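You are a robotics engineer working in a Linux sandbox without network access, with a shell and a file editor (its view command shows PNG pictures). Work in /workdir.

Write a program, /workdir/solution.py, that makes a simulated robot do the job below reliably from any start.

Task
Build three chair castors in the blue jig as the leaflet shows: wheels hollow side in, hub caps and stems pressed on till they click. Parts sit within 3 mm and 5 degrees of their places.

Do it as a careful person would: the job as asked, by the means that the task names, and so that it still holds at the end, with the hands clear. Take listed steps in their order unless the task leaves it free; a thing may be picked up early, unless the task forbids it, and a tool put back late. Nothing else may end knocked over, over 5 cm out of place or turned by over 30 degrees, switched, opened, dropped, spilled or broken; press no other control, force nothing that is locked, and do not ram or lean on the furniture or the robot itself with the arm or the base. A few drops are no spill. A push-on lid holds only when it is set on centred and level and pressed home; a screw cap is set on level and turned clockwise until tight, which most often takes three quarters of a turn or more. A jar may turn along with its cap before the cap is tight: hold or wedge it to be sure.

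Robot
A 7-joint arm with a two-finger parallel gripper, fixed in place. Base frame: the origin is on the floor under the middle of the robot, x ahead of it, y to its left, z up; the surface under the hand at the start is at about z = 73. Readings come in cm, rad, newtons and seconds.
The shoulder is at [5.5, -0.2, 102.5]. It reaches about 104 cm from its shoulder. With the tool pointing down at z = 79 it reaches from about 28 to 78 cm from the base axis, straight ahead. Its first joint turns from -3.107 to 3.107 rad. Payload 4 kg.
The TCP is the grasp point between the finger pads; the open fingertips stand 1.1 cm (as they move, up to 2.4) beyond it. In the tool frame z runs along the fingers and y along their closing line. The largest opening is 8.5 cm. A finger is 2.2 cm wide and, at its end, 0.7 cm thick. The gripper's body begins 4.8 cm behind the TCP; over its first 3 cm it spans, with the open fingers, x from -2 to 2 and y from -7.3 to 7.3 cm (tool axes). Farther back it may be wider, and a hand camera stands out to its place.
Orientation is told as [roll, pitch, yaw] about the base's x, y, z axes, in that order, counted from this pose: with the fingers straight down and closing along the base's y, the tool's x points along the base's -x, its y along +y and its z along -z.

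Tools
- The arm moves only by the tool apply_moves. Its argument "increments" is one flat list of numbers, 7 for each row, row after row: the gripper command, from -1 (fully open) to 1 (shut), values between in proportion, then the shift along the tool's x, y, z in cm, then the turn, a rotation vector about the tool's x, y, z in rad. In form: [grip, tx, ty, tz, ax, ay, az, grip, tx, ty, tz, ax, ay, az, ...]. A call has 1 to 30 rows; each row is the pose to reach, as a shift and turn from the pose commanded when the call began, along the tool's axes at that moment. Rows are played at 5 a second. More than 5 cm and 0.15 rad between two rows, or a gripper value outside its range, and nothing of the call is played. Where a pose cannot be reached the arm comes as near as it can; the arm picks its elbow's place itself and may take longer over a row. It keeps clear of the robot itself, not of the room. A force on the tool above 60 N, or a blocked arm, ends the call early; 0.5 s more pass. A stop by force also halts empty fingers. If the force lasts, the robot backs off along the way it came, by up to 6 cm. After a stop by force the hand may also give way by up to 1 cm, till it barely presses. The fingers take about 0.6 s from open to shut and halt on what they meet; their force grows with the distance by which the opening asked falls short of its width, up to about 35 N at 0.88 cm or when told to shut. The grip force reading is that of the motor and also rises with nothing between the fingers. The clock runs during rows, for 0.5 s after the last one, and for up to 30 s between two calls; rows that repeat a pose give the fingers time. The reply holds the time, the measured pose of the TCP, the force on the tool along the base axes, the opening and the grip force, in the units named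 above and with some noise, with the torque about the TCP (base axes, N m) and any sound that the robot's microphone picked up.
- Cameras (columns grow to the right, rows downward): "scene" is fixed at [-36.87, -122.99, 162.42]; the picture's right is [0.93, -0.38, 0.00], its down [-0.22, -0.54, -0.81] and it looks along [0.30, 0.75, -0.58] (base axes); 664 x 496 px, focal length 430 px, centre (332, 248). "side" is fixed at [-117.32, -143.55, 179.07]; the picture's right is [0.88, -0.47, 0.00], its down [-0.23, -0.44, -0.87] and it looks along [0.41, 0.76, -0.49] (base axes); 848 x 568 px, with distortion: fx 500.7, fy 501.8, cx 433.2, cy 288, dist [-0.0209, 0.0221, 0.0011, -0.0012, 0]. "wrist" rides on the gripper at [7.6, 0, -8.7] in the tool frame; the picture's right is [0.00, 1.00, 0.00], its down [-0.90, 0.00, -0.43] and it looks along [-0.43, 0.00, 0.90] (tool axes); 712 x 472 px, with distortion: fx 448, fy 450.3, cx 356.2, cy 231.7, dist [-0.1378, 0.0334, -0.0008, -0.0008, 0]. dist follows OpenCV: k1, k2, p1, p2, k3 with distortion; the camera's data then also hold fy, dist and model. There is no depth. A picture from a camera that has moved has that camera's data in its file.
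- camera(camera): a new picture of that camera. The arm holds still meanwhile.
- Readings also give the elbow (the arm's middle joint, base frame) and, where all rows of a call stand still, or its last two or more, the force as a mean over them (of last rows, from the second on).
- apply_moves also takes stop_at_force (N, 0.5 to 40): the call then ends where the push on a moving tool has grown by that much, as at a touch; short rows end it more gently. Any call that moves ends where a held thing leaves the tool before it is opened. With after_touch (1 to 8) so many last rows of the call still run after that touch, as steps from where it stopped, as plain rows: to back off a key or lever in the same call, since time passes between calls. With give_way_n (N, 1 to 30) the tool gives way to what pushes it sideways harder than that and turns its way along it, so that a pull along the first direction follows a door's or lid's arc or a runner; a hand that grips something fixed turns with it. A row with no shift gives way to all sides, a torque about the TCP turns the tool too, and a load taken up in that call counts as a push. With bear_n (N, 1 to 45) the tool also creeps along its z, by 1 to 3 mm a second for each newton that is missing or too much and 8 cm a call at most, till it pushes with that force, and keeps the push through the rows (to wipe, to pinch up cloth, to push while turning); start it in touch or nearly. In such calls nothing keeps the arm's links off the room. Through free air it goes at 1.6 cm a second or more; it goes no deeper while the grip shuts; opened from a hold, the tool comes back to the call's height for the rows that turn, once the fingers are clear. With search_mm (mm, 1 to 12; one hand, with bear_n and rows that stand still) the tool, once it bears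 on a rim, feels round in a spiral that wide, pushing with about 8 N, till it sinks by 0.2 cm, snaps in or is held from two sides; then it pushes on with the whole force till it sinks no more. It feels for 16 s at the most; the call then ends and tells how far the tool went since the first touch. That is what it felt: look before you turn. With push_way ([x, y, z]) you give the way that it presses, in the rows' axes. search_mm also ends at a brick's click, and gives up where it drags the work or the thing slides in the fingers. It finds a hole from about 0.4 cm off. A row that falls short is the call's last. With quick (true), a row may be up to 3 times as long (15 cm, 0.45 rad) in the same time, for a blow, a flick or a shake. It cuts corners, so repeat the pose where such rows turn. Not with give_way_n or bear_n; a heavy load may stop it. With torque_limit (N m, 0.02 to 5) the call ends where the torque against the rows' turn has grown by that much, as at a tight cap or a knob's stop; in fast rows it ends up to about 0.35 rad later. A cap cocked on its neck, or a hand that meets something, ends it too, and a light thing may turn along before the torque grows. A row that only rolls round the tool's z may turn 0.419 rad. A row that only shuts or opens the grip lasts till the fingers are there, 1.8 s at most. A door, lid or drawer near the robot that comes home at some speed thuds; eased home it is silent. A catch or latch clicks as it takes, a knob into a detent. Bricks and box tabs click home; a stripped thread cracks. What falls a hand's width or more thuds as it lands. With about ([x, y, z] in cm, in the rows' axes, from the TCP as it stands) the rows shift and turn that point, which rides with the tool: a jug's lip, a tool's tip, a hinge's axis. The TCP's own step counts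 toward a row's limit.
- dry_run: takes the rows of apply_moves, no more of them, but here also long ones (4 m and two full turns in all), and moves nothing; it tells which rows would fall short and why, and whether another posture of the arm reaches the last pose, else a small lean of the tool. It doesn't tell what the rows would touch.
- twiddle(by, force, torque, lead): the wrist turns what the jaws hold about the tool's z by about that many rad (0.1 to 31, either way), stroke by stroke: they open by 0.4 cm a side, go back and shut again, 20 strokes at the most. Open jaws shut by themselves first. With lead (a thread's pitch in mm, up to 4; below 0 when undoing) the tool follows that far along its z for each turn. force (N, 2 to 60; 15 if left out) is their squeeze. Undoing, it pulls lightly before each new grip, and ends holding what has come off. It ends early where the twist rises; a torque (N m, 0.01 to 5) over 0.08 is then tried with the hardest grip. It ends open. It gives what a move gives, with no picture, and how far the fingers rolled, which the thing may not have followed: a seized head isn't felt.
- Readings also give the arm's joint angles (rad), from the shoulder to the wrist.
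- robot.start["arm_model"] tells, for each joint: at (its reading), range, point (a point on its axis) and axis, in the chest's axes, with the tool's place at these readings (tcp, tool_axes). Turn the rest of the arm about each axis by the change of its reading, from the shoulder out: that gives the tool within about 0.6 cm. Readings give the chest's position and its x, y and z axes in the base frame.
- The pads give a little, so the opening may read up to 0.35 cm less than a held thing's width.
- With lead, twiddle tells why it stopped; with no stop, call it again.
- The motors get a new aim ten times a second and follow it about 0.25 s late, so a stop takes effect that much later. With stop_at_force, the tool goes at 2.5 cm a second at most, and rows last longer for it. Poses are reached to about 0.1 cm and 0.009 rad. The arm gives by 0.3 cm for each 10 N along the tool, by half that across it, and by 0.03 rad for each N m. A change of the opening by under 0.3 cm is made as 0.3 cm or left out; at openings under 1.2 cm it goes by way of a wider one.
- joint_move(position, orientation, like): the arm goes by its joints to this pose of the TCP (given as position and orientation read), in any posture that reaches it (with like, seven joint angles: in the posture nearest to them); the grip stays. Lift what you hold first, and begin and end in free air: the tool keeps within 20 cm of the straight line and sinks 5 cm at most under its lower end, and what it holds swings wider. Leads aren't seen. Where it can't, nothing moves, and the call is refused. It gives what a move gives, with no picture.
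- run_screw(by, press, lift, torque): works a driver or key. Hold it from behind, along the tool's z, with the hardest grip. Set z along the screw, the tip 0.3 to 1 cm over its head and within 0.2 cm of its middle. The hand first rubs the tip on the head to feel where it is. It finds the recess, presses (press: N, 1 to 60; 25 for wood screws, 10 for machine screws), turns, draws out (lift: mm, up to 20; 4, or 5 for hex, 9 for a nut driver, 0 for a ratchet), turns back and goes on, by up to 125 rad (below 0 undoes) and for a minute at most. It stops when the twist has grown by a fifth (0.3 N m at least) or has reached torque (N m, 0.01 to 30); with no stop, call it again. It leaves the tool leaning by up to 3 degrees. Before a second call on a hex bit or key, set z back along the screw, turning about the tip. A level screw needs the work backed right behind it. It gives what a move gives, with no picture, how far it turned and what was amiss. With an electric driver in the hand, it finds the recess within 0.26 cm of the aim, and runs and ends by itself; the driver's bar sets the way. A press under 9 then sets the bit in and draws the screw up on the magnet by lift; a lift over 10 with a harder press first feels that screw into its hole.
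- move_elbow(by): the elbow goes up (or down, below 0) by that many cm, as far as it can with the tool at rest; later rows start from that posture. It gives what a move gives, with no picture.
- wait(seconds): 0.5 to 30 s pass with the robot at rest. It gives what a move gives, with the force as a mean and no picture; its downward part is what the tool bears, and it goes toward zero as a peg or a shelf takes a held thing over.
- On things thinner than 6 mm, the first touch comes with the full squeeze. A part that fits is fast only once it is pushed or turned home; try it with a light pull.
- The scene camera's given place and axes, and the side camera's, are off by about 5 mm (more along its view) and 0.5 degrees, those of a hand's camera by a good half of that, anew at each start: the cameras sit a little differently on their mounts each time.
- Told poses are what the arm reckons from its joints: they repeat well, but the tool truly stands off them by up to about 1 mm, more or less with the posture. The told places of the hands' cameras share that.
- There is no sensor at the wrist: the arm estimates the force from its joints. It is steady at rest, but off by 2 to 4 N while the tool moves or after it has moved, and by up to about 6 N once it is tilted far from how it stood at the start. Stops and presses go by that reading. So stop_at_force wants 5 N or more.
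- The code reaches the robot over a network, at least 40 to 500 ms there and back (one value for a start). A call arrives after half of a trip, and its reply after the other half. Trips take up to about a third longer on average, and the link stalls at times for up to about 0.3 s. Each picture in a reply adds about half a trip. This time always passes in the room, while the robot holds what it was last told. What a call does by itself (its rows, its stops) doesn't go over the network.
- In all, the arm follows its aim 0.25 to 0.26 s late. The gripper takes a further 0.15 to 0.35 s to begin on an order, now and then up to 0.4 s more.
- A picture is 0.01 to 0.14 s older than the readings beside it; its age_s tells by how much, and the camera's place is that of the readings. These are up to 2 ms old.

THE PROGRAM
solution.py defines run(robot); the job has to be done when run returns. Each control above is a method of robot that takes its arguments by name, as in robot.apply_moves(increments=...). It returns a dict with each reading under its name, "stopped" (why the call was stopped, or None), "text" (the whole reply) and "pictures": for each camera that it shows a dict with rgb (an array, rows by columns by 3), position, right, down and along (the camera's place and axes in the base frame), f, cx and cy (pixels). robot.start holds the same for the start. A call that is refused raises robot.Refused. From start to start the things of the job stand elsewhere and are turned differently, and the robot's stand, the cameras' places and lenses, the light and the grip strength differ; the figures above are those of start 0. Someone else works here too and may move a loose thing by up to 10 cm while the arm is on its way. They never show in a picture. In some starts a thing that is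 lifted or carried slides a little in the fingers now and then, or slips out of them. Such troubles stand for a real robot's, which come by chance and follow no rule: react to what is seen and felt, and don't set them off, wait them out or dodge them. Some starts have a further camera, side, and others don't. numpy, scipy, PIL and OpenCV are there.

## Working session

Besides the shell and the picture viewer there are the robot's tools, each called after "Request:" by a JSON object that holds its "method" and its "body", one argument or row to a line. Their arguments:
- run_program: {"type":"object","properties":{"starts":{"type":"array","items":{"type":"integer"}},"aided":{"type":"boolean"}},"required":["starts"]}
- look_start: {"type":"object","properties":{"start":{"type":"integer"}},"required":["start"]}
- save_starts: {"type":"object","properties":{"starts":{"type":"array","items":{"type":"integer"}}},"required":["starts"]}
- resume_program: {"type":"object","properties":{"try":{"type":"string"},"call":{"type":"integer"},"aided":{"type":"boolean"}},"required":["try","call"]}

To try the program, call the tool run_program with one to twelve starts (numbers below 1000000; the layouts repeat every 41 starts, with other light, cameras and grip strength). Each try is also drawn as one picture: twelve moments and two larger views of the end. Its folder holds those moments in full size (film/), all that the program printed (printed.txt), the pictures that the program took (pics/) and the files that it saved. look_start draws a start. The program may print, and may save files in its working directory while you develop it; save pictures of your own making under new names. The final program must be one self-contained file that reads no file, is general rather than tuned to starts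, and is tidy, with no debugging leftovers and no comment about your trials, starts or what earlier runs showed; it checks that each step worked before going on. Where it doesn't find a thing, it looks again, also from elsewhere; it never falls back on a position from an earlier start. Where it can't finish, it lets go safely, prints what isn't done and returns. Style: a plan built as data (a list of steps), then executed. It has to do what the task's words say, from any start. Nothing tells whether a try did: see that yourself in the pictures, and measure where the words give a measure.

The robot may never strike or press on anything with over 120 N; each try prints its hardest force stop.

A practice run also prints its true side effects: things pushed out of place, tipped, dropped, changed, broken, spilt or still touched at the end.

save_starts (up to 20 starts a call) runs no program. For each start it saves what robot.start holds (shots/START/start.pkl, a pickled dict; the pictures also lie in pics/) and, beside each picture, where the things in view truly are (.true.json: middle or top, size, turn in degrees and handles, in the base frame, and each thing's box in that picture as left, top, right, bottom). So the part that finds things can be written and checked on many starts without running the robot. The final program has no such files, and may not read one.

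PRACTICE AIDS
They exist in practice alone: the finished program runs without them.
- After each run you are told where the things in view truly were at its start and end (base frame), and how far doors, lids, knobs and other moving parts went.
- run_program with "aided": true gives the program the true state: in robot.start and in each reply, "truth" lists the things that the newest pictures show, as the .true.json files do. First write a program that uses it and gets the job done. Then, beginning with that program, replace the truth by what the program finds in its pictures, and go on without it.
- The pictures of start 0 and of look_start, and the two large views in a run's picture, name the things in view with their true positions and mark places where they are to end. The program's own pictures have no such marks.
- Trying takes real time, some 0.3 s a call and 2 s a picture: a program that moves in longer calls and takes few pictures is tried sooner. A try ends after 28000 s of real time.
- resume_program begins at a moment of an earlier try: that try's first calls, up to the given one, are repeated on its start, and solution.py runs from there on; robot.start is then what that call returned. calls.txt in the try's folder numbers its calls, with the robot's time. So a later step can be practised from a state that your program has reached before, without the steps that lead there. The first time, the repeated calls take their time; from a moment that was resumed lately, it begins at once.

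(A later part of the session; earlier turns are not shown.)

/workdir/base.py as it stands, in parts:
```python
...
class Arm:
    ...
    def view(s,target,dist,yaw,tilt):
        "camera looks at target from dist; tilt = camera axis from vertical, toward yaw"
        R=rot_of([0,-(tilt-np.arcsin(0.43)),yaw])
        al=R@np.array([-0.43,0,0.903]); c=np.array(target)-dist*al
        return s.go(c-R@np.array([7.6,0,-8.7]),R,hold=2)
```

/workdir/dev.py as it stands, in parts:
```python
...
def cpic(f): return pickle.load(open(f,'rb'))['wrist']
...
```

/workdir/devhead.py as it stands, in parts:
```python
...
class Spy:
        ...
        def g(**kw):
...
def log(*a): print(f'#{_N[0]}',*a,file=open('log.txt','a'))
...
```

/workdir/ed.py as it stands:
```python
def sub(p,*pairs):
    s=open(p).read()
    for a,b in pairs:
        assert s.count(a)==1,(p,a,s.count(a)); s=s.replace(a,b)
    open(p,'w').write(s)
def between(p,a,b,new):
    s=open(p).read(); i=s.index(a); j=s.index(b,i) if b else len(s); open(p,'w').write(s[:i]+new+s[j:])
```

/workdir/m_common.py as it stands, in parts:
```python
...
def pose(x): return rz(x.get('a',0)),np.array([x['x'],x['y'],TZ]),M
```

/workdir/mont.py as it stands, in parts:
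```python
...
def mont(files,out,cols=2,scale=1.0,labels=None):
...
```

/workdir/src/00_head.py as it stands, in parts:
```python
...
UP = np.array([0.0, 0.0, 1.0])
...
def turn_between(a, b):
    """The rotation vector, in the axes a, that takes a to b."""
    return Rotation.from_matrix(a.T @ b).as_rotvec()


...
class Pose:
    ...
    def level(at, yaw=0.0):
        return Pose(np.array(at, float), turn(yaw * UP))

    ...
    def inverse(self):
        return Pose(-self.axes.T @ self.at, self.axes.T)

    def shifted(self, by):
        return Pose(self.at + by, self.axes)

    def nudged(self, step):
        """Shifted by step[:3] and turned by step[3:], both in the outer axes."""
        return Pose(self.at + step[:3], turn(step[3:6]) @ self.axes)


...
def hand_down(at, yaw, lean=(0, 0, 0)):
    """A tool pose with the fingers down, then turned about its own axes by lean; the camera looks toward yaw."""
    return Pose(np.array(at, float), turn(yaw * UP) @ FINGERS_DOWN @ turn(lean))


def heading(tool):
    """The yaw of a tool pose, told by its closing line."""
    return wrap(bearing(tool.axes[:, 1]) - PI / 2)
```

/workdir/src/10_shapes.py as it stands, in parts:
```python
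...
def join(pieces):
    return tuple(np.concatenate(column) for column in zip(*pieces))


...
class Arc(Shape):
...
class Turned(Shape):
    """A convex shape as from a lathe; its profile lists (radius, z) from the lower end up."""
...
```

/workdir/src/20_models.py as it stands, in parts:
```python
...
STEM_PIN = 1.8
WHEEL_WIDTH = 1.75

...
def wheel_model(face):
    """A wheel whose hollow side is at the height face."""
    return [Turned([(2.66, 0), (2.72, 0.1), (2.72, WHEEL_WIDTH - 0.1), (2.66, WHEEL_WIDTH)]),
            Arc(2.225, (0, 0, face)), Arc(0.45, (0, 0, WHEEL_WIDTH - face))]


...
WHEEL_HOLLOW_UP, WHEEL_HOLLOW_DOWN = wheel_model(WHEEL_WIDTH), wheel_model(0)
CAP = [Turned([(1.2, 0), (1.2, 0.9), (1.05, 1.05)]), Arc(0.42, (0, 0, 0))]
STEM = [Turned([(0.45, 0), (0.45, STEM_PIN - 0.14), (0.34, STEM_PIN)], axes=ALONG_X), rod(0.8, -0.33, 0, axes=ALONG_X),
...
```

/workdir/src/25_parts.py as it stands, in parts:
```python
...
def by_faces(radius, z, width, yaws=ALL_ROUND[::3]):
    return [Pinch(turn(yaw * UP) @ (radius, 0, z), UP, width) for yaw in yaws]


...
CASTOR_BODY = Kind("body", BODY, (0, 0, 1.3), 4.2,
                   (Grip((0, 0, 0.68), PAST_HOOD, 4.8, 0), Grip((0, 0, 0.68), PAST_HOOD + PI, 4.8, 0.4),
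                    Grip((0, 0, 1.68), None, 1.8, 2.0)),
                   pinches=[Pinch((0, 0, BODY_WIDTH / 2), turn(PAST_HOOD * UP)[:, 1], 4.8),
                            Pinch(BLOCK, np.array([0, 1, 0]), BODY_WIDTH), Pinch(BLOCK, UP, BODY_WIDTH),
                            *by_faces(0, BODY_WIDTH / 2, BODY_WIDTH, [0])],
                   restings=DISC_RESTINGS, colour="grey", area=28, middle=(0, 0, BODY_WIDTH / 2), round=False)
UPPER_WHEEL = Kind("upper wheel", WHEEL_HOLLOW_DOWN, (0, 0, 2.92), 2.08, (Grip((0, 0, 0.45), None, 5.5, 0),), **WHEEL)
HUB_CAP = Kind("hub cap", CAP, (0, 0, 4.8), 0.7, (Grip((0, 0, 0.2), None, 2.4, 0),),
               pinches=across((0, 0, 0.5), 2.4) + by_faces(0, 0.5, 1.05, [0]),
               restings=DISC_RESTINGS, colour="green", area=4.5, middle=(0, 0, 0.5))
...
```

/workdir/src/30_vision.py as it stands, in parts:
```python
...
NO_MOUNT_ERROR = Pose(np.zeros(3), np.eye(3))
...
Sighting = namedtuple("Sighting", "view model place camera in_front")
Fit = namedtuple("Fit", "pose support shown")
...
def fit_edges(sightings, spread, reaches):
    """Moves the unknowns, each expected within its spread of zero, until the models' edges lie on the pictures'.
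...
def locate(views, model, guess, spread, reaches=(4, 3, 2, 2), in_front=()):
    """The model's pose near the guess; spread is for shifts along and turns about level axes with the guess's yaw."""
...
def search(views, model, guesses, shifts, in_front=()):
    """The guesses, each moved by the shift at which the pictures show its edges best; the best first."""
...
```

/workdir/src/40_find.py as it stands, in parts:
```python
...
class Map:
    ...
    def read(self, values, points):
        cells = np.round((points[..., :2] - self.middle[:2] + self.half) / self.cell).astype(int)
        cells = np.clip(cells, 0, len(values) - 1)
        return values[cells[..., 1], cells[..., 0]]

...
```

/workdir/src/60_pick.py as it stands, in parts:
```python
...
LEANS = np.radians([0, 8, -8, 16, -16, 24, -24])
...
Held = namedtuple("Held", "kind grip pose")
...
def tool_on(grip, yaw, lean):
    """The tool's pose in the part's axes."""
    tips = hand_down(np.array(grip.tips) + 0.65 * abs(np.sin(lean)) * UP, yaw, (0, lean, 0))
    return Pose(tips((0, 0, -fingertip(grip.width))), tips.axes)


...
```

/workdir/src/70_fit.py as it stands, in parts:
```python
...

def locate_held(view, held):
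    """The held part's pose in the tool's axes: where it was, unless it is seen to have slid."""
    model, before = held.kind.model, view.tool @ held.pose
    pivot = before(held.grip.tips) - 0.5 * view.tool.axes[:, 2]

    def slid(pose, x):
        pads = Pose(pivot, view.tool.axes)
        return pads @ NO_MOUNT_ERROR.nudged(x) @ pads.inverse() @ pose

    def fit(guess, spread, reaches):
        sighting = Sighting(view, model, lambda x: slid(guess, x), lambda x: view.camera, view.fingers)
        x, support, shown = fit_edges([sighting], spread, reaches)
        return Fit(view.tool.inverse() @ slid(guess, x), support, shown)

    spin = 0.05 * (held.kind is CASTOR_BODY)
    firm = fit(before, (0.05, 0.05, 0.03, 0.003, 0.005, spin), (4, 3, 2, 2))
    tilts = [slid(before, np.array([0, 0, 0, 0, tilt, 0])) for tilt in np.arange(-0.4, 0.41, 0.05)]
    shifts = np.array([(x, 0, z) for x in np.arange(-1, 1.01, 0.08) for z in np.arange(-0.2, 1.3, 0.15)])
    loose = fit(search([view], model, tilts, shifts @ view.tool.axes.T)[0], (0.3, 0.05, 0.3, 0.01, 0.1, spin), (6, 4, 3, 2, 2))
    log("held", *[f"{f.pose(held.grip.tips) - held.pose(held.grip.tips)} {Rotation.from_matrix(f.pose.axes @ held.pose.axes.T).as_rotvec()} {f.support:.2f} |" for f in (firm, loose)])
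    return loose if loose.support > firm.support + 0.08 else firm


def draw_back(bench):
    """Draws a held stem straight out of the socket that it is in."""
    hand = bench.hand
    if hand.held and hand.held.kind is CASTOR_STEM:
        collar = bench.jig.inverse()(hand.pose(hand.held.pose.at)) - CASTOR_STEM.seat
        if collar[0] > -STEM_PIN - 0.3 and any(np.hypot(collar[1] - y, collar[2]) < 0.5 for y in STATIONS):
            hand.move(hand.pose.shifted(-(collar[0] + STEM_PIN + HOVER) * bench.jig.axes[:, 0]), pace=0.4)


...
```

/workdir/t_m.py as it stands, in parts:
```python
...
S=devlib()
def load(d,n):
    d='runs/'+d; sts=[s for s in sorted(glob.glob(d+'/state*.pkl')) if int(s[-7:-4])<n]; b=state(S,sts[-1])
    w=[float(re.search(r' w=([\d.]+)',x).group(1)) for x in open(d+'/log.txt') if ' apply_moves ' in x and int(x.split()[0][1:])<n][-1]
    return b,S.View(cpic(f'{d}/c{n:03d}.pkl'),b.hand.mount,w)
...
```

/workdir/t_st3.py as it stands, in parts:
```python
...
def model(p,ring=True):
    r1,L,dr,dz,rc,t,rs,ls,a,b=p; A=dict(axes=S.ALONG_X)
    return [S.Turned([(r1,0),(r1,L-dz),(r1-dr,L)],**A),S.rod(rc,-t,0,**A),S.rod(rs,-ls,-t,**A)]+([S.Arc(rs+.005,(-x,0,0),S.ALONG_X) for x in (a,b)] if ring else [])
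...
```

```bash
cd /workdir; f(){ awk -v a=$2 -v b=$3 '{n=substr($1,2)+0; if(n>=a&&n<=b&&$2=="apply_moves")print}' runs/024_start$1/log.txt | sed -E "s/apply_moves t=[0-9.]+ \{[^}]*\}//; s/q=\[[^]]*\]//" | cut -c1-150; echo; }; f 53 226 240; f 53 271 279; f 55 409 422; f 52 250 260;  grep -B22 -m1 'enter 5' /tmp/l52.txt | tail -14; for d in runs/02[34]_*; do grep -E ' press ' $d/log.txt | head -3 | awk '{printf "%s ",$0}' | sed -E 's/#[0-9]+ press//g; s/ +/ /g; s/([ \[-])0\./\1./g'; grep -m1 -A1 ' shut 2\.[34]' $d/log.txt >/dev/null; grep -E 'w=2\.[34]' $d/log.txt | grep -oE ' g=[0-9.]+' | sort -t= -k2 -n | tail -1; done
```

```text
#226  p=[31.46, -58.34, 81.74] o=[-0.003, 0.004, 2.096] f=[-0.2, 0.2, 0.5] w=2.39 g=27.2   
#227  p=[31.47, -58.36, 81.73] o=[-0.003, 0.004, 2.096] f=[-0.3, 0.7, 2.7] w=2.39 g=26.6   
#228  p=[31.48, -58.39, 81.72] o=[-0.003, 0.005, 2.096] f=[-0.6, 1.4, 5.4] w=2.39 g=26.4   
#229  p=[31.5, -58.42, 81.69] o=[-0.003, 0.003, 2.098] f=[-0.2, 1.3, 7.8] w=2.39 g=26.9   
#230  p=[31.51, -58.46, 81.68] o=[-0.003, 0.003, 2.098] f=[-0.7, 2.1, 10.9] w=2.39 g=26.5   
#231  p=[31.53, -58.51, 81.69] o=[-0.003, 0.005, 2.098] f=[-0.9, 3.0, 13.7] w=2.39 g=26.4   
#232  p=[31.57, -58.53, 81.67] o=[-0.001, 0.009, 2.096] f=[-1.3, 2.3, 16.0] w=2.39 g=26.8   
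#233  p=[31.62, -58.6, 81.47] o=[-0.003, 0.01, 2.098] f=[-0.3, 1.9, 16.9] w=2.39 g=26.6   
#234  p=[31.58, -58.59, 81.35] o=[-0.003, 0.01, 2.098] f=[-0.5, 1.6, 17.5] w=2.39 g=26.8   
#235  p=[31.56, -58.58, 81.33] o=[-0.003, 0.01, 2.098] f=[-1.0, 2.8, 20.3] w=2.39 g=27.2   
#236  p=[31.56, -58.57, 81.32] o=[-0.002, 0.01, 2.098] f=[-1.7, 2.8, 22.0] w=2.39 g=27.3   
#237  p=[31.56, -58.58, 81.32] o=[-0.002, 0.01, 2.098] f=[-1.4, 4.1, 24.8] w=2.39 g=27.0   
#238  p=[31.57, -58.58, 81.31] o=[-0.002, 0.01, 2.098] f=[-2.4, 4.8, 27.5] w=2.39 g=26.7   
#239  p=[31.57, -58.59, 81.31] o=[-0.002, 0.01, 2.098] f=[-2.3, 6.2, 30.5] w=2.39 g=26.5   
#240  p=[31.5, -58.44, 81.35] o=[-0.004, 0.005, 2.098] f=[1.6, -1.2, 4.8] w=2.39 g=26.7   

#271  p=[31.45, -58.42, 81.75] o=[0.0, -0.002, 1.57] f=[0.2, 0.6, 1.8] w=2.37 g=26.7   
#272  p=[31.46, -58.45, 81.74] o=[0.0, -0.002, 1.57] f=[-0.1, 1.2, 4.6] w=2.37 g=26.8   
#273  p=[31.45, -58.44, 81.74] o=[-0.002, 0.0, 1.571] f=[-0.1, 1.3, 6.9] w=2.37 g=26.7   
#274  p=[31.46, -58.46, 81.73] o=[-0.002, 0.002, 1.571] f=[-0.4, 1.7, 9.5] w=2.37 g=26.4   
#275  p=[31.48, -58.53, 81.73] o=[-0.002, 0.002, 1.571] f=[-0.6, 2.4, 12.2] w=2.37 g=27.0   
#276  p=[31.5, -58.58, 81.72] o=[-0.004, 0.005, 1.571] f=[0.0, 2.0, 15.3] w=2.37 g=26.9   
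#277  p=[31.52, -58.63, 81.68] o=[-0.004, 0.007, 1.571] f=[-0.2, 2.1, 16.7] w=2.37 g=26.8   
#278  p=[31.57, -58.62, 81.42] o=[-0.002, 0.005, 1.573] f=[-1.6, 2.6, 15.4] w=2.37 g=27.0   {'heard': 'snap'}
#279  p=[31.48, -58.42, 81.43] o=[-0.002, 0.0, 1.571] f=[0.9, -0.8, 1.5] w=2.37 g=27.5   

#409  p=[32.9, -42.74, 81.68] o=[0.004, 0.004, 2.625] f=[0.5, 0.9, 1.8] w=2.4 g=28.3   
#410  p=[32.93, -42.76, 81.67] o=[0.004, 0.004, 2.625] f=[0.0, 1.4, 5.2] w=2.4 g=28.1   
#411  p=[32.97, -42.84, 81.67] o=[0.005, 0.004, 2.625] f=[-0.6, 2.1, 8.6] w=2.4 g=27.8   
#412  p=[33.0, -42.86, 81.65] o=[0.005, 0.007, 2.625] f=[-0.9, 2.3, 12.0] w=2.4 g=27.4   
#413  p=[33.05, -42.93, 81.6] o=[0.007, 0.008, 2.625] f=[-0.8, 2.4, 14.3] w=2.36 g=27.7   
#414  p=[33.01, -42.93, 81.45] o=[0.007, 0.008, 2.625] f=[0.3, 2.5, 14.0] w=2.36 g=27.9   
#415  p=[33.03, -42.88, 81.3] o=[0.007, 0.008, 2.625] f=[-0.4, 2.9, 15.5] w=2.36 g=27.9   
#416  p=[33.03, -42.88, 81.3] o=[0.007, 0.008, 2.625] f=[0.0, 3.6, 18.7] w=2.36 g=28.0   
#417  p=[33.03, -42.89, 81.29] o=[0.005, 0.009, 2.625] f=[-0.5, 4.4, 22.3] w=2.36 g=27.8   
#418  p=[33.04, -42.89, 81.29] o=[0.005, 0.009, 2.625] f=[-1.3, 5.3, 26.0] w=2.36 g=28.2   
#419  p=[33.04, -42.9, 81.29] o=[0.005, 0.007, 2.625] f=[-2.0, 6.1, 29.7] w=2.36 g=28.1   
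#420  p=[33.05, -42.9, 81.29] o=[0.005, 0.007, 2.625] f=[-2.7, 6.9, 33.5] w=2.36 g=27.6   
#421  p=[33.05, -42.91, 81.29] o=[0.005, 0.007, 2.625] f=[-3.3, 7.7, 37.0] w=2.36 g=27.8   
#422  p=[32.92, -42.82, 81.33] o=[0.003, 0.005, 2.625] f=[1.5, 0.4, 2.2] w=2.36 g=28.0   

#250  p=[67.92, -29.91, 75.61] o=[0.0, -0.276, 0.0] f=[-0.9, -1.2, 2.4] w=2.39 g=28.8   
#251  p=[54.87, -21.13, 83.45] o=[-0.005, -0.279, 1.99] f=[-0.8, -0.7, -0.5] w=2.39 g=29.2   
#252  p=[49.15, -17.22, 82.92] o=[0.007, -0.285, 2.883] f=[-1.4, 0.5, 1.0] w=2.39 g=28.9   
#254  p=[49.29, -17.28, 82.3] o=[0.001, -0.258, 2.883] f=[-0.7, -0.1, 1.0] w=2.39 g=28.3  stopped in row 10: the force on the tool chan {'stopped in r
#255  p=[49.13, -17.28, 83.25] o=[0.0, -0.25, 2.875] f=[-1.1, -0.6, -1.3] w=2.39 g=28.3   
#257  p=[49.38, -17.26, 82.29] o=[0.002, -0.26, 2.883] f=[-1.8, 0.8, 0.9] w=2.39 g=28.8  stopped in row 10: the force on the tool chan {'stopped in ro
#258  p=[49.12, -17.25, 83.28] o=[-0.007, -0.26, 2.885] f=[0.3, 0.4, -1.3] w=2.39 g=28.6   
#259  p=[49.44, -17.32, 82.29] o=[0.002, -0.258, 2.883] f=[-1.1, 0.9, 1.1] w=2.39 g=28.5  stopped in row 9: the force on the tool chang {'stopped in r
#260  p=[49.36, -17.16, 83.26] o=[0.002, -0.258, 2.883] f=[-1.3, -0.3, -1.0] w=2.39 g=28.1   

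#243 above hub cap of castor 3 2.4 0 (([-.005, -.004, . ]), .83)
#246 above hub cap of castor 3 2.4 0 (([.02 , .047, . ]), .82)
#249 down [.086 .038 . ] .85 1.0 [ .034 -.022 -.088]
#250 shut 2.39 [-.087 .061 -.07 ]
#253 held [ .054 -.008 .017] [ . . -.] .70 | [-.165 -.022 .29 ] [ .001 -.021 . ] .92 |
#253 jig [-.055 -.002 .024] .86 .32
#254 enter 0 True [ .063 .002 -.219] [-.7 -.1 1. ]
#256 held [-.002 -.003 -. ] [ . . -.] .89 | [-.014 -.005 .017] [ . -. -.] .89 |
#256 jig [-.033 .01 .022] .88 .33
#257 enter 1 True [ .129 .013 -.226] [-1.8 .8 .9]
#259 enter 2 True [ .069 -.047 -.226] [-1.1 .9 1.1]
#261 enter 3 True [ .039 -.101 -.196] [-.5 .8 2.2]
#263 enter 4 True [ .099 -.021 -.226] [-.7 .4 .2]
#265 enter 5 True [ .019 -.007 -.236] [.7 . 1.2]
 8 snap [ .088 -.166 -.268] [-2.8 4.3 19.5] 6 snap [ .087 -.172 -.05 ] [-2.3 1.3 18.3] 7 snap [ .123 -.107 -.083] [-3.1 2.9 19. ]  g=28.4
 6 snap [ .089 -.133 .006] [-.4 .7 14.7] 7 snap [ .153 -.147 -.146] [-1.9 -.6 14.9] 6 snap [ .194 -.049 -.1 ] [-1.8 -1.2 15.3]  g=25.4
 6 snap [ .076 -.114 .018] [-.4 .6 18.2] 5 snap [ .078 -.058 .004] [-3.1 1.6 15.3] 5 snap [ .109 -.062 -.087] [-1.2 1.7 15.6]  g=38.4
 7 snap [ .256 -.122 -.092] [-3.9 .3 19.6] 5 snap [ .154 -.03 -.014] [-2.3 .1 15.8] 5 snap [ .157 -.08 -.075] [-2.4 .3 15. ]  g=28.4
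 6 snap [ .126 -.093 .004] [-1.9 1.2 15.9] 6 snap [ .089 -.049 .006] [-2.3 1.1 15.7] 7 snap [ .09 -.052 -.053] [-2.5 .9 18.4]  g=37.5
 5 snap [ .028 -.104 -.061] [ .9 5.6 11.5] 5 snap [ .078 -.214 -.002] [ .7 3.6 13.8] 6 snap [ .011 -.07 -.136] [-2.4 4.5 14.9]  g=40.2
 7 snap [ .118 -.155 -.109] [-3.2 3. 17.8] 6 snap [ .108 -.078 -.116] [-2.2 2.7 16.9] 5 snap [ .117 -.062 -.069] [-3.3 2.8 15.7]  g=31.6
 6 snap [ .012 -.168 .026] [ .1 3.3 12.8] 6 snap [ .057 -.083 .005] [ 1. 3.8 14.2] 6 snap [ .052 -.151 -.027] [ .3 2.6 14.9]  g=32.4
 6 snap [ .03 -.186 -.018] [-1.8 1.9 15.2] 6 snap [ .087 -.046 -.059] [-1.5 2.8 16.8] 6 snap [ .128 -.056 -.027] [ .4 1.2 15.8]  g=45.1
 8 snap [ .213 -.172 -.191] [-1.4 1.4 17.7] 7 snap [ .191 -.11 -.16 ] [-.3 2.3 16.6] 7 snap [ .232 -.07 -.181] [-1.7 1.1 17.6]  g=30.3
 6 snap [ .169 -.06 .024] [-2. 1.6 17.3] 6 snap [ .187 -.029 -.088] [-1.3 1.9 17.2] 5 snap [ .114 . -.056] [-2.2 2.5 16.6]  g=29.4
 13 [ .091 -.281 -.309] [-2.3 6.2 30.5] 8 snap [ .066 -.22 -.215] [-1.6 2.6 15.4] 7 snap [ .053 -.247 -.09 ] [-.4 1.5 15.5]  g=27.5
 6 snap [ .007 -.161 -.006] [-.6 1.5 15.8] 6 snap [-.033 -.063 -.119] [-1.7 1.1 15. ] 6 snap [ .064 -.13 -.018] [-2.3 1.6 18.5]  g=36.5
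 13 snap [ .069 -.446 -.278] [-2.2 6.1 30. ] 13 [ .046 -.171 -.259] [-3.8 7.2 34. ] 7 snap [-.061 -.138 -.264] [-2.4 1.8 15.5]  g=29.0
 5 snap [ .118 .062 -.022] [-3.2 -.8 12.3] 5 snap [ .081 .025 -.003] [-2.8 .5 15.7] 5 snap [ .073 .076 -.087] [-1.4 -.4 14.3]  g=37.1
 6 snap [ .065 -.004 -.023] [-3.5 2.9 13.9] 6 snap [ .08 -.003 -.023] [-2.5 1.5 14.1] 6 snap [ .092 .005 -.006] [-2.7 3.3 15.5]  g=36.7
 7 snap [ .269 -.285 -.121] [-1.8 1.9 18.3] 6 snap [ .223 -.196 -.204] [-2.6 -.1 19.6] 6 snap [ .19 -.109 -.256] [-1.6 1.5 19.1]  g=21.3
 5 snap [ .025 -.053 .002] [-.1 .9 15.5] 6 snap [ .014 -.045 -.125] [-.8 1.1 15.9] 5 snap [ .062 -.012 -.026] [ .2 2. 17.3]  g=43.5
```

```bash
cd /workdir; python - <<'E'
from t_m import *
ims=[]
for d,n,box in [('024_start52',249,(256,150,456,400)),('024_start52',253,(256,150,456,400)),('024_start52',256,(256,150,456,400))]:
    im=cpic(f'runs/{d}/c{n:03d}.pkl')['rgb'][box[1]:box[3],box[0]:box[2],::-1]
    ims.append(cv2.resize(im,None,fx=2.2,fy=2.2,interpolation=cv2.INTER_CUBIC))
mont.mont(ims,'v/a.png',3,1)
E
grep -E '^#(24[6-9]|25[0-4]|28[2-9]|29[01]) ' runs/024_start52/log.txt | sed -E "s/apply_moves t=[0-9.]+ //; s/q=\[[^]]*\]//" | cut -c1-170
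```

```text
#246 above hub cap of castor 3 2.4 0 (array([0.02 , 0.047, 0.   ]), 0.82)
#246 cheapest the hub cap 1.09
#247 {} p=[67.97, -29.89, 83.25] o=[0.0, -0.276, 0.0] f=[2.1, 0.2, 1.4] w=3.36 g=0.1   
#248 {'stop_at_force': 7.0} p=[67.93, -29.92, 75.54] o=[0.0, -0.276, 0.0] f=[-1.0, -1.2, 2.0] w=3.36 g=0.1   
#249 down [0.086 0.038 0.   ] 0.85 1.0 [ 0.034 -0.022 -0.088]
#250 {} p=[67.92, -29.91, 75.61] o=[0.0, -0.276, 0.0] f=[-0.9, -1.2, 2.4] w=2.39 g=28.8   
#250 shut 2.39 [-0.087  0.061 -0.07 ]
#250 cheapest the seat 1.93
#251 {} p=[54.87, -21.13, 83.45] o=[-0.005, -0.279, 1.99] f=[-0.8, -0.7, -0.5] w=2.39 g=29.2   
#252 {} p=[49.15, -17.22, 82.92] o=[0.007, -0.285, 2.883] f=[-1.4, 0.5, 1.0] w=2.39 g=28.9   
#253 held [ 0.054 -0.008  0.017] [ 0.  0. -0.] 0.70 | [-0.165 -0.022  0.29 ] [ 0.001 -0.021  0.   ] 0.92 |
#253 jig [-0.055 -0.002  0.024] 0.86 0.32
#254 {'stop_at_force': 7.0} p=[49.29, -17.28, 82.3] o=[0.001, -0.258, 2.883] f=[-0.7, -0.1, 1.0] w=2.39 g=28.3  stopped in row 10: the force on the tool chan {'stopped in
#254 enter 0 True [ 0.063  0.002 -0.219] [-0.7 -0.1  1. ]
#282 {} p=[49.28, -17.44, 83.21] o=[0.0, -0.26, 2.885] f=[-0.4, 0.2, 0.0] w=2.39 g=29.2   
#282 MISHAP the hub cap does not go on
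#283 {} p=[49.3, -17.52, 87.0] o=[0.0, -0.26, 2.883] f=[2.1, -0.7, -2.1] w=2.39 g=29.4   
#284 {} p=[49.34, -17.53, 86.19] o=[0.0, -0.26, 2.883] f=[1.3, 0.7, 0.2] w=2.39 g=28.9   
#284 cheapest a free place 0.65
#284 aside [ 5.947 19.975  1.663] 15 0
#285 {} p=[54.33, -5.47, 83.82] o=[0.0, -0.257, -3.138] f=[0.6, 0.5, 0.7] w=2.39 g=28.8   
#286 {'stop_at_force': 7.0} p=[54.29, -5.56, 75.88] o=[0.0, -0.257, 3.136] f=[1.8, -0.6, 0.5] w=2.39 g=28.8   
#287 {} p=[54.39, -5.59, 75.87] o=[0.0, -0.257, 3.136] f=[1.6, -0.5, 0.4] w=3.36 g=0.1   
#288 {} p=[55.37, -5.6, 79.8] o=[0.0, -0.257, 3.136] f=[-1.8, 1.0, -1.0] w=3.36 g=0.0   
#289 {} p=[55.31, -5.55, 84.11] o=[0.0, -0.257, 3.136] f=[-0.2, 1.0, -2.0] w=3.36 g=0.0   
#290 {} p=[50.06, 1.82, 91.15] o=[0.0, -0.002, -1.042] f=[1.0, -1.7, -0.7] w=8.48 g=0.1   
```

View /workdir/v/a.png

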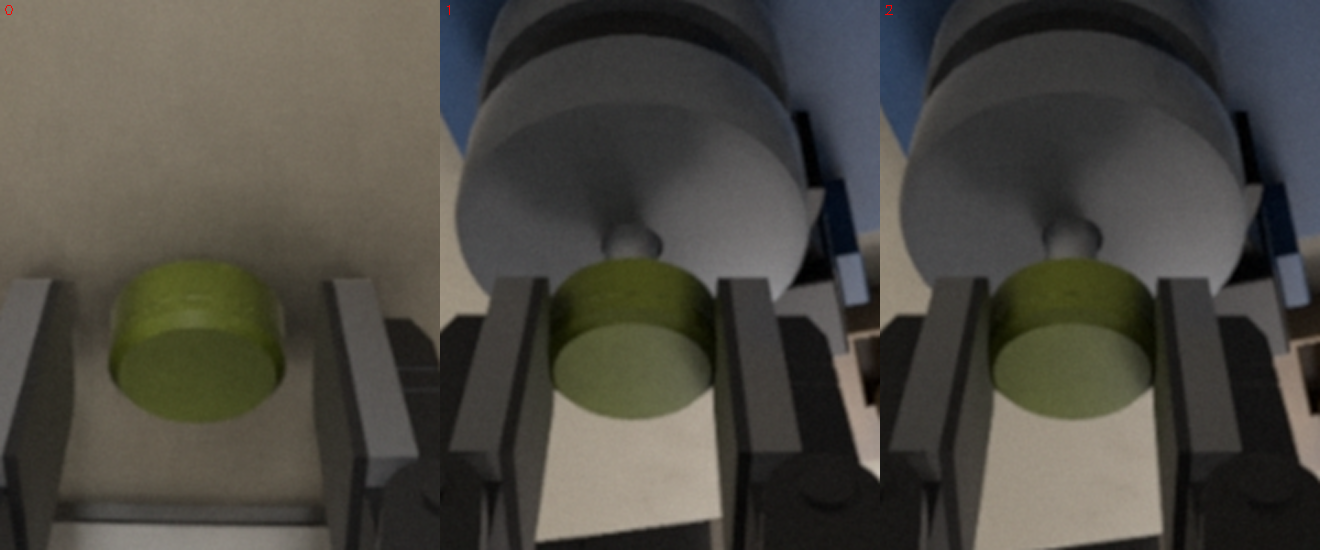

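```bash
cd /workdir; python - <<'E'
import re,glob,numpy as np
np.set_printoptions(precision=2,suppress=True,linewidth=170)
for d in sorted(glob.glob('runs/0[12]*_start*')):
    if int(d[5:8])<12 or not glob.glob(d+'/log.txt'): continue
    k=None; L=open(d+'/log.txt').read().splitlines()
    for i,l in enumerate(L):
        m=re.match(r'#\d+ above (.*?) of castor \d (\S+) (\S+)',l)
        if m: k=m.groups()
        if 'MISHAP' in l: k=None
        if ' held ' in l[:12] and k:
            x=np.array([float(v) for v in re.findall(r'-?\d+\.\d*(?:e-?\d+)?',l.split('held')[1])])
            if len(x)==14 and (x[13]>x[6]+.13 or x[13]<.55) and not (k[0]=='stem' and int(d[5:8])<24):
                e=[('T' if 'True' in y else 'F') for y in L[i:i+45] if ' enter ' in y]
                en=next(y for y in L[i:] if ' enter ' in y or 'MISHAP' in y)
                print(d[5:],l.split()[0],*k,x[[0,2,6]],x[[7,9,11,12,13]],re.sub(r'\s+',' ',en.split(' ',1)[1])[:42])
            k=None
E
```

```text
014_start3 #30 axle 0.02 0.8 [-0.01  0.    0.49] [-0.25  0.06  0.03 -0.    0.75] enter 0 False [ 0.069 0.051 -0.496] [-1.3 
014_start4 #152 body 2.18 4.8 [-0.09 -0.04  0.53] [-0.07 -0.1  -0.02  0.04  0.77] enter 0 False [-0.036 0.004 -0.77 ] [ 1.1 
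017_start1 #116 lower wheel 5.5 16 [ 0.   -0.02  0.76] [-0.07  0.04 -0.01  0.    0.94] enter 0 True [ 0.108 -0.088 -0.074] [-1.3 
017_start1 #140 body 4.8 0 [ 0.06 -0.03  0.41] [ 0.07 -0.07 -0.02 -0.02  0.53] enter 0 False [-0.036 -0.001 -0.741] [-1.1
017_start5 #119 body 4.8 16 [ 0.   -0.    0.34] [0.17 0.06 0.   0.01 0.69] enter 0 False [-0.068 0.044 -0.767] [-0.9 
017_start5 #163 upper wheel 5.5 0 [-0.05  0.04  0.55] [-0.13  0.11  0.01 -0.    0.7 ] enter 0 False [ 0.05 0.029 -0.76 ] [-0.5 -
023_start1 #73 lower wheel 5.5 0 [0.07 0.01 0.31] [-0.07  0.52 -0.   -0.    0.84] enter 0 False [ 0.108 0.074 -0.773] [0. 1.
023_start10 #132 body 4.8 16 [0.01 0.   0.16] [ 0.51 -0.16  0.01  0.    0.53] enter 0 True [ 0.069 -0.061 0.102] [-1.3 0
024_start43 #141 body 4.8 16 [0.07 0.01 0.44] [ 0.2  -0.11  0.01 -0.01  0.67] enter 0 False [-0.001 0.088 -0.73 ] [ 0.2 
024_start45 #156 body 4.8 16 [0.01 0.06 0.45] [-0.11 -0.13  0.01  0.04  0.69] enter 0 False [-0.064 0.071 -0.703] [ 0.4 
024_start52 #253 hub cap 2.4 0 [0.05 0.02 0.7 ] [-0.17  0.29 -0.02  0.    0.92] enter 0 True [ 0.063 0.002 -0.219] [-0.7 -
024_start53 #107 body 4.8 16 [-0.03  0.02  0.43] [-0.17 -0.13 -0.02  0.03  0.84] enter 0 False [-0.051 0.058 -0.712] [-0.4 
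024_start55 #61 axle 0.8 16 [-0.06 -0.01  0.4 ] [0.09 0.27 0.   0.   0.88] enter 0 False [-0.033 -0.03 -0.478] [-1.6 
```

```bash
cd /workdir; cat > t_hs.py <<'E'
# samples of held parts: (run, call, kind, view, held, down view)
from t_m import *
import os
K={k.name:k for k in S.KINDS}
def samples(lo=17,kinds=None):
    out=[]
    for d in sorted(glob.glob('runs/0*_start*')):
        r=d[5:]
        if int(r[:3])<lo or not os.path.exists(d+'/log.txt') or not glob.glob(d+'/state*.pkl'): continue
        k=None
        for l in open(d+'/log.txt'):
            w=l.split()
            if len(w)<2 or w[0][0]!='#': continue
            n=int(w[0][1:]); m=re.match(r'#\d+ above (.*?) of castor \d (\S+)',l)
            if m: k=K[m.group(1)]; width=float(m.group(2))
            if w[1]=='MISHAP' or (kinds and k and k.name not in kinds): k=None
            if not k: continue
            if w[1]=='down': nd=n
            if w[1]=='shut': off=np.array(l.split('[')[1].split(']')[0].split(),float)
            if w[1]=='held':
                try: b,v=load(r,n); vd=load(r,nd)[1]
                except Exception: k=None; continue
                lean=S.turn_between(S.hand_down(vd.tool.at,S.heading(vd.tool)).axes,vd.tool.axes)[1]; lean=S.LEANS[np.abs(S.LEANS-lean).argmin()]
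                hs=[S.Held(k,g,S.tool_on(g,y,lean).inverse().shifted(off*[1,0,1])) for g in k.grips if g.width==width for y in ([g.yaw] if g.yaw is not None else [0] if k.round else S.ALL_ROUND)]
                h=max(hs,key=lambda h:S.locate([vd],k.model,vd.tool@h.pose,S.ON_TABLE).support) if len(hs)>1 else hs[0]
                out.append((r,n,k,v,h,vd,lean)); k=None
    return out
def refit(model,p,smp,steps=(.04,.02,.02,.01),spread=(.1,.1,.02,0.003,0.003,0)):
    def score(p):
        m=model(p); return np.array([[S.locate([x],m,x.tool@h.pose,spread).support for x in (v,vd)] for _,_,_,v,h,vd,_ in smp])
    p=np.array(p,float); best=score(p).mean(); print('start',score(p).mean(0))
    for step in steps:
        for i in range(len(p)):
            for s in (step,-step):
                q=p.copy(); q[i]+=s; x=score(q).mean()
                if x>best+.001: p,best=q,x; break
        print(step,p,best,flush=True)
    print(score(p).mean(0),score(p).min(0)); return p
if __name__=='__main__':
    smp=samples(23,['hub cap'])[::2]; print(len(smp),[round(np.degrees(s[-1])) for s in smp])
    refit(lambda p:[S.Turned([(p[0],p[4]),(p[0],p[1]),(p[2],p[3])])],[1.2,.9,1.05,1.05,0],smp)
    smp=samples(23,['upper wheel'])[::2]
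    refit(lambda p:[S.Turned([(p[0],0),(p[1],p[2]),(p[1],p[4]-p[5]),(p[3],p[4])]),S.Arc(p[6],(0,0,p[4]))],[2.66,2.72,.1,2.66,1.75,.1,.45],smp)
    smp=samples(23,['lower wheel'])[::2]
    refit(lambda p:[S.Turned([(p[0],0),(p[1],p[2]),(p[1],p[4]-p[5]),(p[3],p[4])]),S.Arc(p[6],(0,0,p[4]))],[2.66,2.72,.1,2.66,1.75,.1,2.225],smp)
E
python t_hs.py
```

```text
30 [0, -24, 0, 0, 0, 0, 0, -24, 0, 0, -8, 0, 0, -8, 0, 0, -16, 0, 0, 0, 0, 0, 0, 0, 0, 0, 0, -8, 0, -8]
start [0.848 0.847]
0.04 [1.2  0.86 1.05 1.01 0.  ] 0.8823191543420156
0.02 [1.2  0.84 1.05 1.01 0.  ] 0.8898471454779308
0.02 [1.2  0.82 1.05 1.01 0.  ] 0.895999159415563
0.01 [1.2  0.82 1.06 1.01 0.  ] 0.9015319387118021
[0.912 0.891] [0.719 0.8  ]
start [0.667 0.748]
0.04 [2.66 2.72 0.14 2.66 1.71 0.1  0.41] 0.7648597723907895
0.02 [2.64 2.72 0.14 2.66 1.71 0.1  0.39] 0.7755200454482326
0.02 [2.62 2.72 0.16 2.66 1.71 0.08 0.37] 0.787374633329886
0.01 [2.61 2.72 0.16 2.66 1.71 0.08 0.37] 0.7887249765572725
[0.782 0.795] [0.668 0.651]
start [0.793 0.808]
0.04 [2.66  2.68  0.14  2.66  1.71  0.1   2.225] 0.8471337192588382
0.02 [2.66  2.68  0.14  2.66  1.71  0.1   2.245] 0.8619696172299208
0.02 [2.66  2.68  0.14  2.66  1.71  0.1   2.245] 0.8619696172299208
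0.01 [2.66  2.69  0.15  2.66  1.71  0.1   2.245] 0.8659397694799635
[0.857 0.875] [0.339 0.792]
```

```bash
cd /workdir; python - <<'E'
from ed import *
sub('src/20_models.py',('WHEEL_WIDTH = 1.75','WHEEL_WIDTH = 1.71'),
('''Turned([(2.66, 0), (2.72, 0.1), (2.72, WHEEL_WIDTH - 0.1), (2.66, WHEEL_WIDTH)]),
            Arc(2.225, (0, 0, face)), Arc(0.45, (0, 0, WHEEL_WIDTH - face))]''','''Turned([(2.65, 0), (2.705, 0.13), (2.705, WHEEL_WIDTH - 0.11), (2.66, WHEEL_WIDTH)]),
            Arc(2.245, (0, 0, face)), Arc(0.4, (0, 0, WHEEL_WIDTH - face))]'''),
('(1.2, 0.9), (1.05, 1.05)]','(1.2, 0.82), (1.06, 1.01)]'))
sub('src/25_parts.py',('by_faces(0, 0.5, 1.05, [0])','by_faces(0, 0.5, 1.0, [0])'),('(0, 0, 2.92), 2.08','(0, 0, 2.96), 2.04'))
between('src/70_fit.py','def locate_held','def draw_back','''def locate_held(view, held):
    """The held part's pose in the tool's axes: where it was, unless it is seen to have slid down or aside."""
    model, before = held.kind.model, view.tool @ held.pose
    pads = Pose.level(before(held.grip.tips) + 0.5 * UP, heading(view.tool))
    spin = 0.05 * (held.kind is CASTOR_BODY)

    def slid(pose, x):
        return pads @ NO_MOUNT_ERROR.nudged(x) @ pads.inverse() @ pose

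    def fit(guess, spread):
        sighting = Sighting(view, model, lambda x: slid(guess, x), lambda x: view.camera, view.fingers)
        x, support, shown = fit_edges([sighting], spread, (5, 4, 3, 2, 2))
        return Fit(view.tool.inverse() @ slid(guess, x), support, shown)

    firm = fit(before, (0.05, 0.05, 0.02, 0.003, 0.005, spin))
    tilts = [slid(before, np.array([0, 0, 0, 0, tilt, 0])) for tilt in np.arange(-0.4, 0.41, 0.05)]
    slides = [(np.outer(np.arange(-0.2, 1.3, 0.05), -UP), (0.02, 0.05, 0.3, 0.01, 0.1, spin)),
              (np.outer(np.arange(-1, 1.01, 0.04), pads.axes[:, 0]), (0.3, 0.05, 0.02, 0.01, 0.1, spin))]
    slides = [fit(search([view], model, tilts, shifts)[0], spread) for shifts, spread in slides]
    loose = max(slides, key=lambda fit: fit.support)
    log("held", *[f"{f.pose(held.grip.tips) - held.pose(held.grip.tips)} {Rotation.from_matrix(f.pose.axes @ held.pose.axes.T).as_rotvec()} {f.support:.2f} |" for f in (firm, loose)])
    return loose if loose.support > firm.support + 0.1 else firm


''')
E
cat > t_hs2.py <<'E'
from t_hs import *
smp=samples(17); R={}
for r,n,k,v,h,vd,lean in smp:
    out=[]; S.log=lambda *a:out.append(a); f=S.locate_held(v,h)
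    x=np.array([float(v) for v in re.findall(r'-?\d+\.\d*(?:e-?\d+)?',' '.join(out[0][1:]))]); R.setdefault(k.name,[]).append(x)
    if x[13]>x[6]+.1 or x[6]<.5: print(r,n,k.name,round(np.degrees(lean)),x[[0,2,6]].round(2),x[[7,9,11,12,13]].round(2))
for k,x in R.items():
    x=np.array(x); print(k,len(x),np.median(x[:,[6,13]],0),np.median(x[:,7:13],0),x[:,0].std())
E
python t_hs2.py
```

```text
Shell command timed out.
Tool interaction exceeded 880.0 seconds.
```

```bash

```

```text
(no output)
```

```bash
cd /workdir; pkill -f t_hs2; free -g | head -2; ps aux --sort=-%cpu | head -5 | cut -c1-150; du -sh runs; df -h /workdir | tail -1; grep -n "slides" src/70_fit.py | head -3
```

```text
               total        used        free      shared  buff/cache   available
Mem:               3           0           3           0           0           3
USER       PID %CPU %MEM    VSZ   RSS TTY      STAT START   TIME COMMAND
root        51  4.4  0.0      0     0 ?        S    10:03  13:11 [kswapd0]
root         1  0.5  0.3  67360 13040 ?        S<Ll 10:03   1:45 /process_api --firecracker-init --addr 0.0.0.0:2024 --max-ws-buffer-size 32768 --bloc
root      6058  0.1  0.0      0     0 ?        I    14:42   0:02 [kworker/1:2-events]
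7.0G	runs
/dev/vda        252G  8.5G   73G  11% /
27:    slides = [(np.outer(np.arange(-0.2, 1.3, 0.05), -UP), (0.02, 0.05, 0.3, 0.01, 0.1, spin)),
29:    slides = [fit(search([view], model, tilts, shifts)[0], spread) for shifts, spread in slides]
30:    loose = max(slides, key=lambda fit: fit.support)
```

```bash
cd /workdir; sed -i 's/out.append((r,n,k,v,h,vd,lean)); k=None/yield (r,n,k,v,h,vd,lean); k=None/; /^    return out$/d; s/smp=samples(\(23,[^)]*\))/smp=list(samples(\1))/' t_hs.py; timeout 550 python t_hs2.py
```

```text
017_start1 140 body 0 [ 0.05 -0.01  0.43] [ 0.03 -0.02 -0.03 -0.01  0.56]
017_start1 179 body 0 [-0.08 -0.03  0.6 ] [-0.01 -0.12 -0.02  0.01  0.76]
017_start1 360 hub cap 0 [-0.02 -0.    0.83] [-0.   -0.08 -0.02  0.    0.93]
017_start3 403 stem 0 [ 0.06 -0.    0.6 ] [ 0.06 -0.01 -0.06 -0.    0.9 ]
017_start5 119 body -16 [0.18 0.02 0.69] [ 0.26 -0.06  0.    0.02  0.79]
017_start5 262 stem 0 [0.1  0.01 0.78] [ 0.05 -0.   -0.04  0.    0.93]
017_start6 342 hub cap 0 [-0.03 -0.01  0.8 ] [ 0.   -0.08 -0.01  0.    0.91]
022_start9 312 body 0 [ 0.02 -0.01  0.67] [-0.01  0.04 -0.04  0.01  0.78]
023_start1 73 lower wheel 0 [0.11 0.01 0.34] [-0.03  0.45  0.02 -0.    0.86]
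023_start10 132 body -16 [ 0.01 -0.    0.17] [ 0.51 -0.15  0.   -0.02  0.53]
024_start43 158 body 8 [ 0.03 -0.01  0.61] [ 0.05 -0.17  0.03  0.01  0.72]
024_start45 156 body 16 [0.03 0.04 0.42] [-0.18 -0.05 -0.02  0.03  0.7 ]
024_start45 237 hub cap 0 [0.01 0.   0.73] [-0.01 -0.02 -0.04  0.    0.84]
024_start53 107 body 16 [-0.01  0.01  0.42] [-0.22 -0.07 -0.04  0.03  0.74]
024_start54 189 upper wheel 0 [-0.04 -0.04  0.58] [ 0.   -0.12  0.01  0.    0.75]
024_start55 61 axle -16 [ 0.14 -0.02  0.55] [ 0.08  0.28  0.   -0.    0.9 ]
024_start55 470 stem 0 [0.05 0.   0.78] [-0.02  0.03 -0.04 -0.    0.89]
024_start59 130 body 0 [-0.08 -0.02  0.6 ] [ 0.01 -0.16  0.01  0.    0.73]
024_start60 188 upper wheel 0 [-0.06  0.    0.46] [ 0.02 -0.16  0.01  0.    0.68]
axle 82 [0.885 0.9  ] [ 0.002 -0.002 -0.002 -0.001 -0.005  0.   ] 0.022851484916285823
lower wheel 79 [0.86 0.87] [ 0.    -0.004 -0.008  0.     0.004  0.   ] 0.024237594431310547
body 80 [0.69 0.71] [ 0.023  0.    -0.018  0.001 -0.001  0.004] 0.0436307499792291
upper wheel 71 [0.73 0.75] [ 0.005 -0.003 -0.034  0.     0.004  0.   ] 0.021179136953493227
hub cap 76 [0.925 0.94 ] [-0.004 -0.004 -0.004  0.     0.009  0.   ] 0.02098645437688366
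stem 69 [0.9  0.91] [ 0.002 -0.001  0.001  0.    -0.012  0.   ] 0.027063928145767552
```

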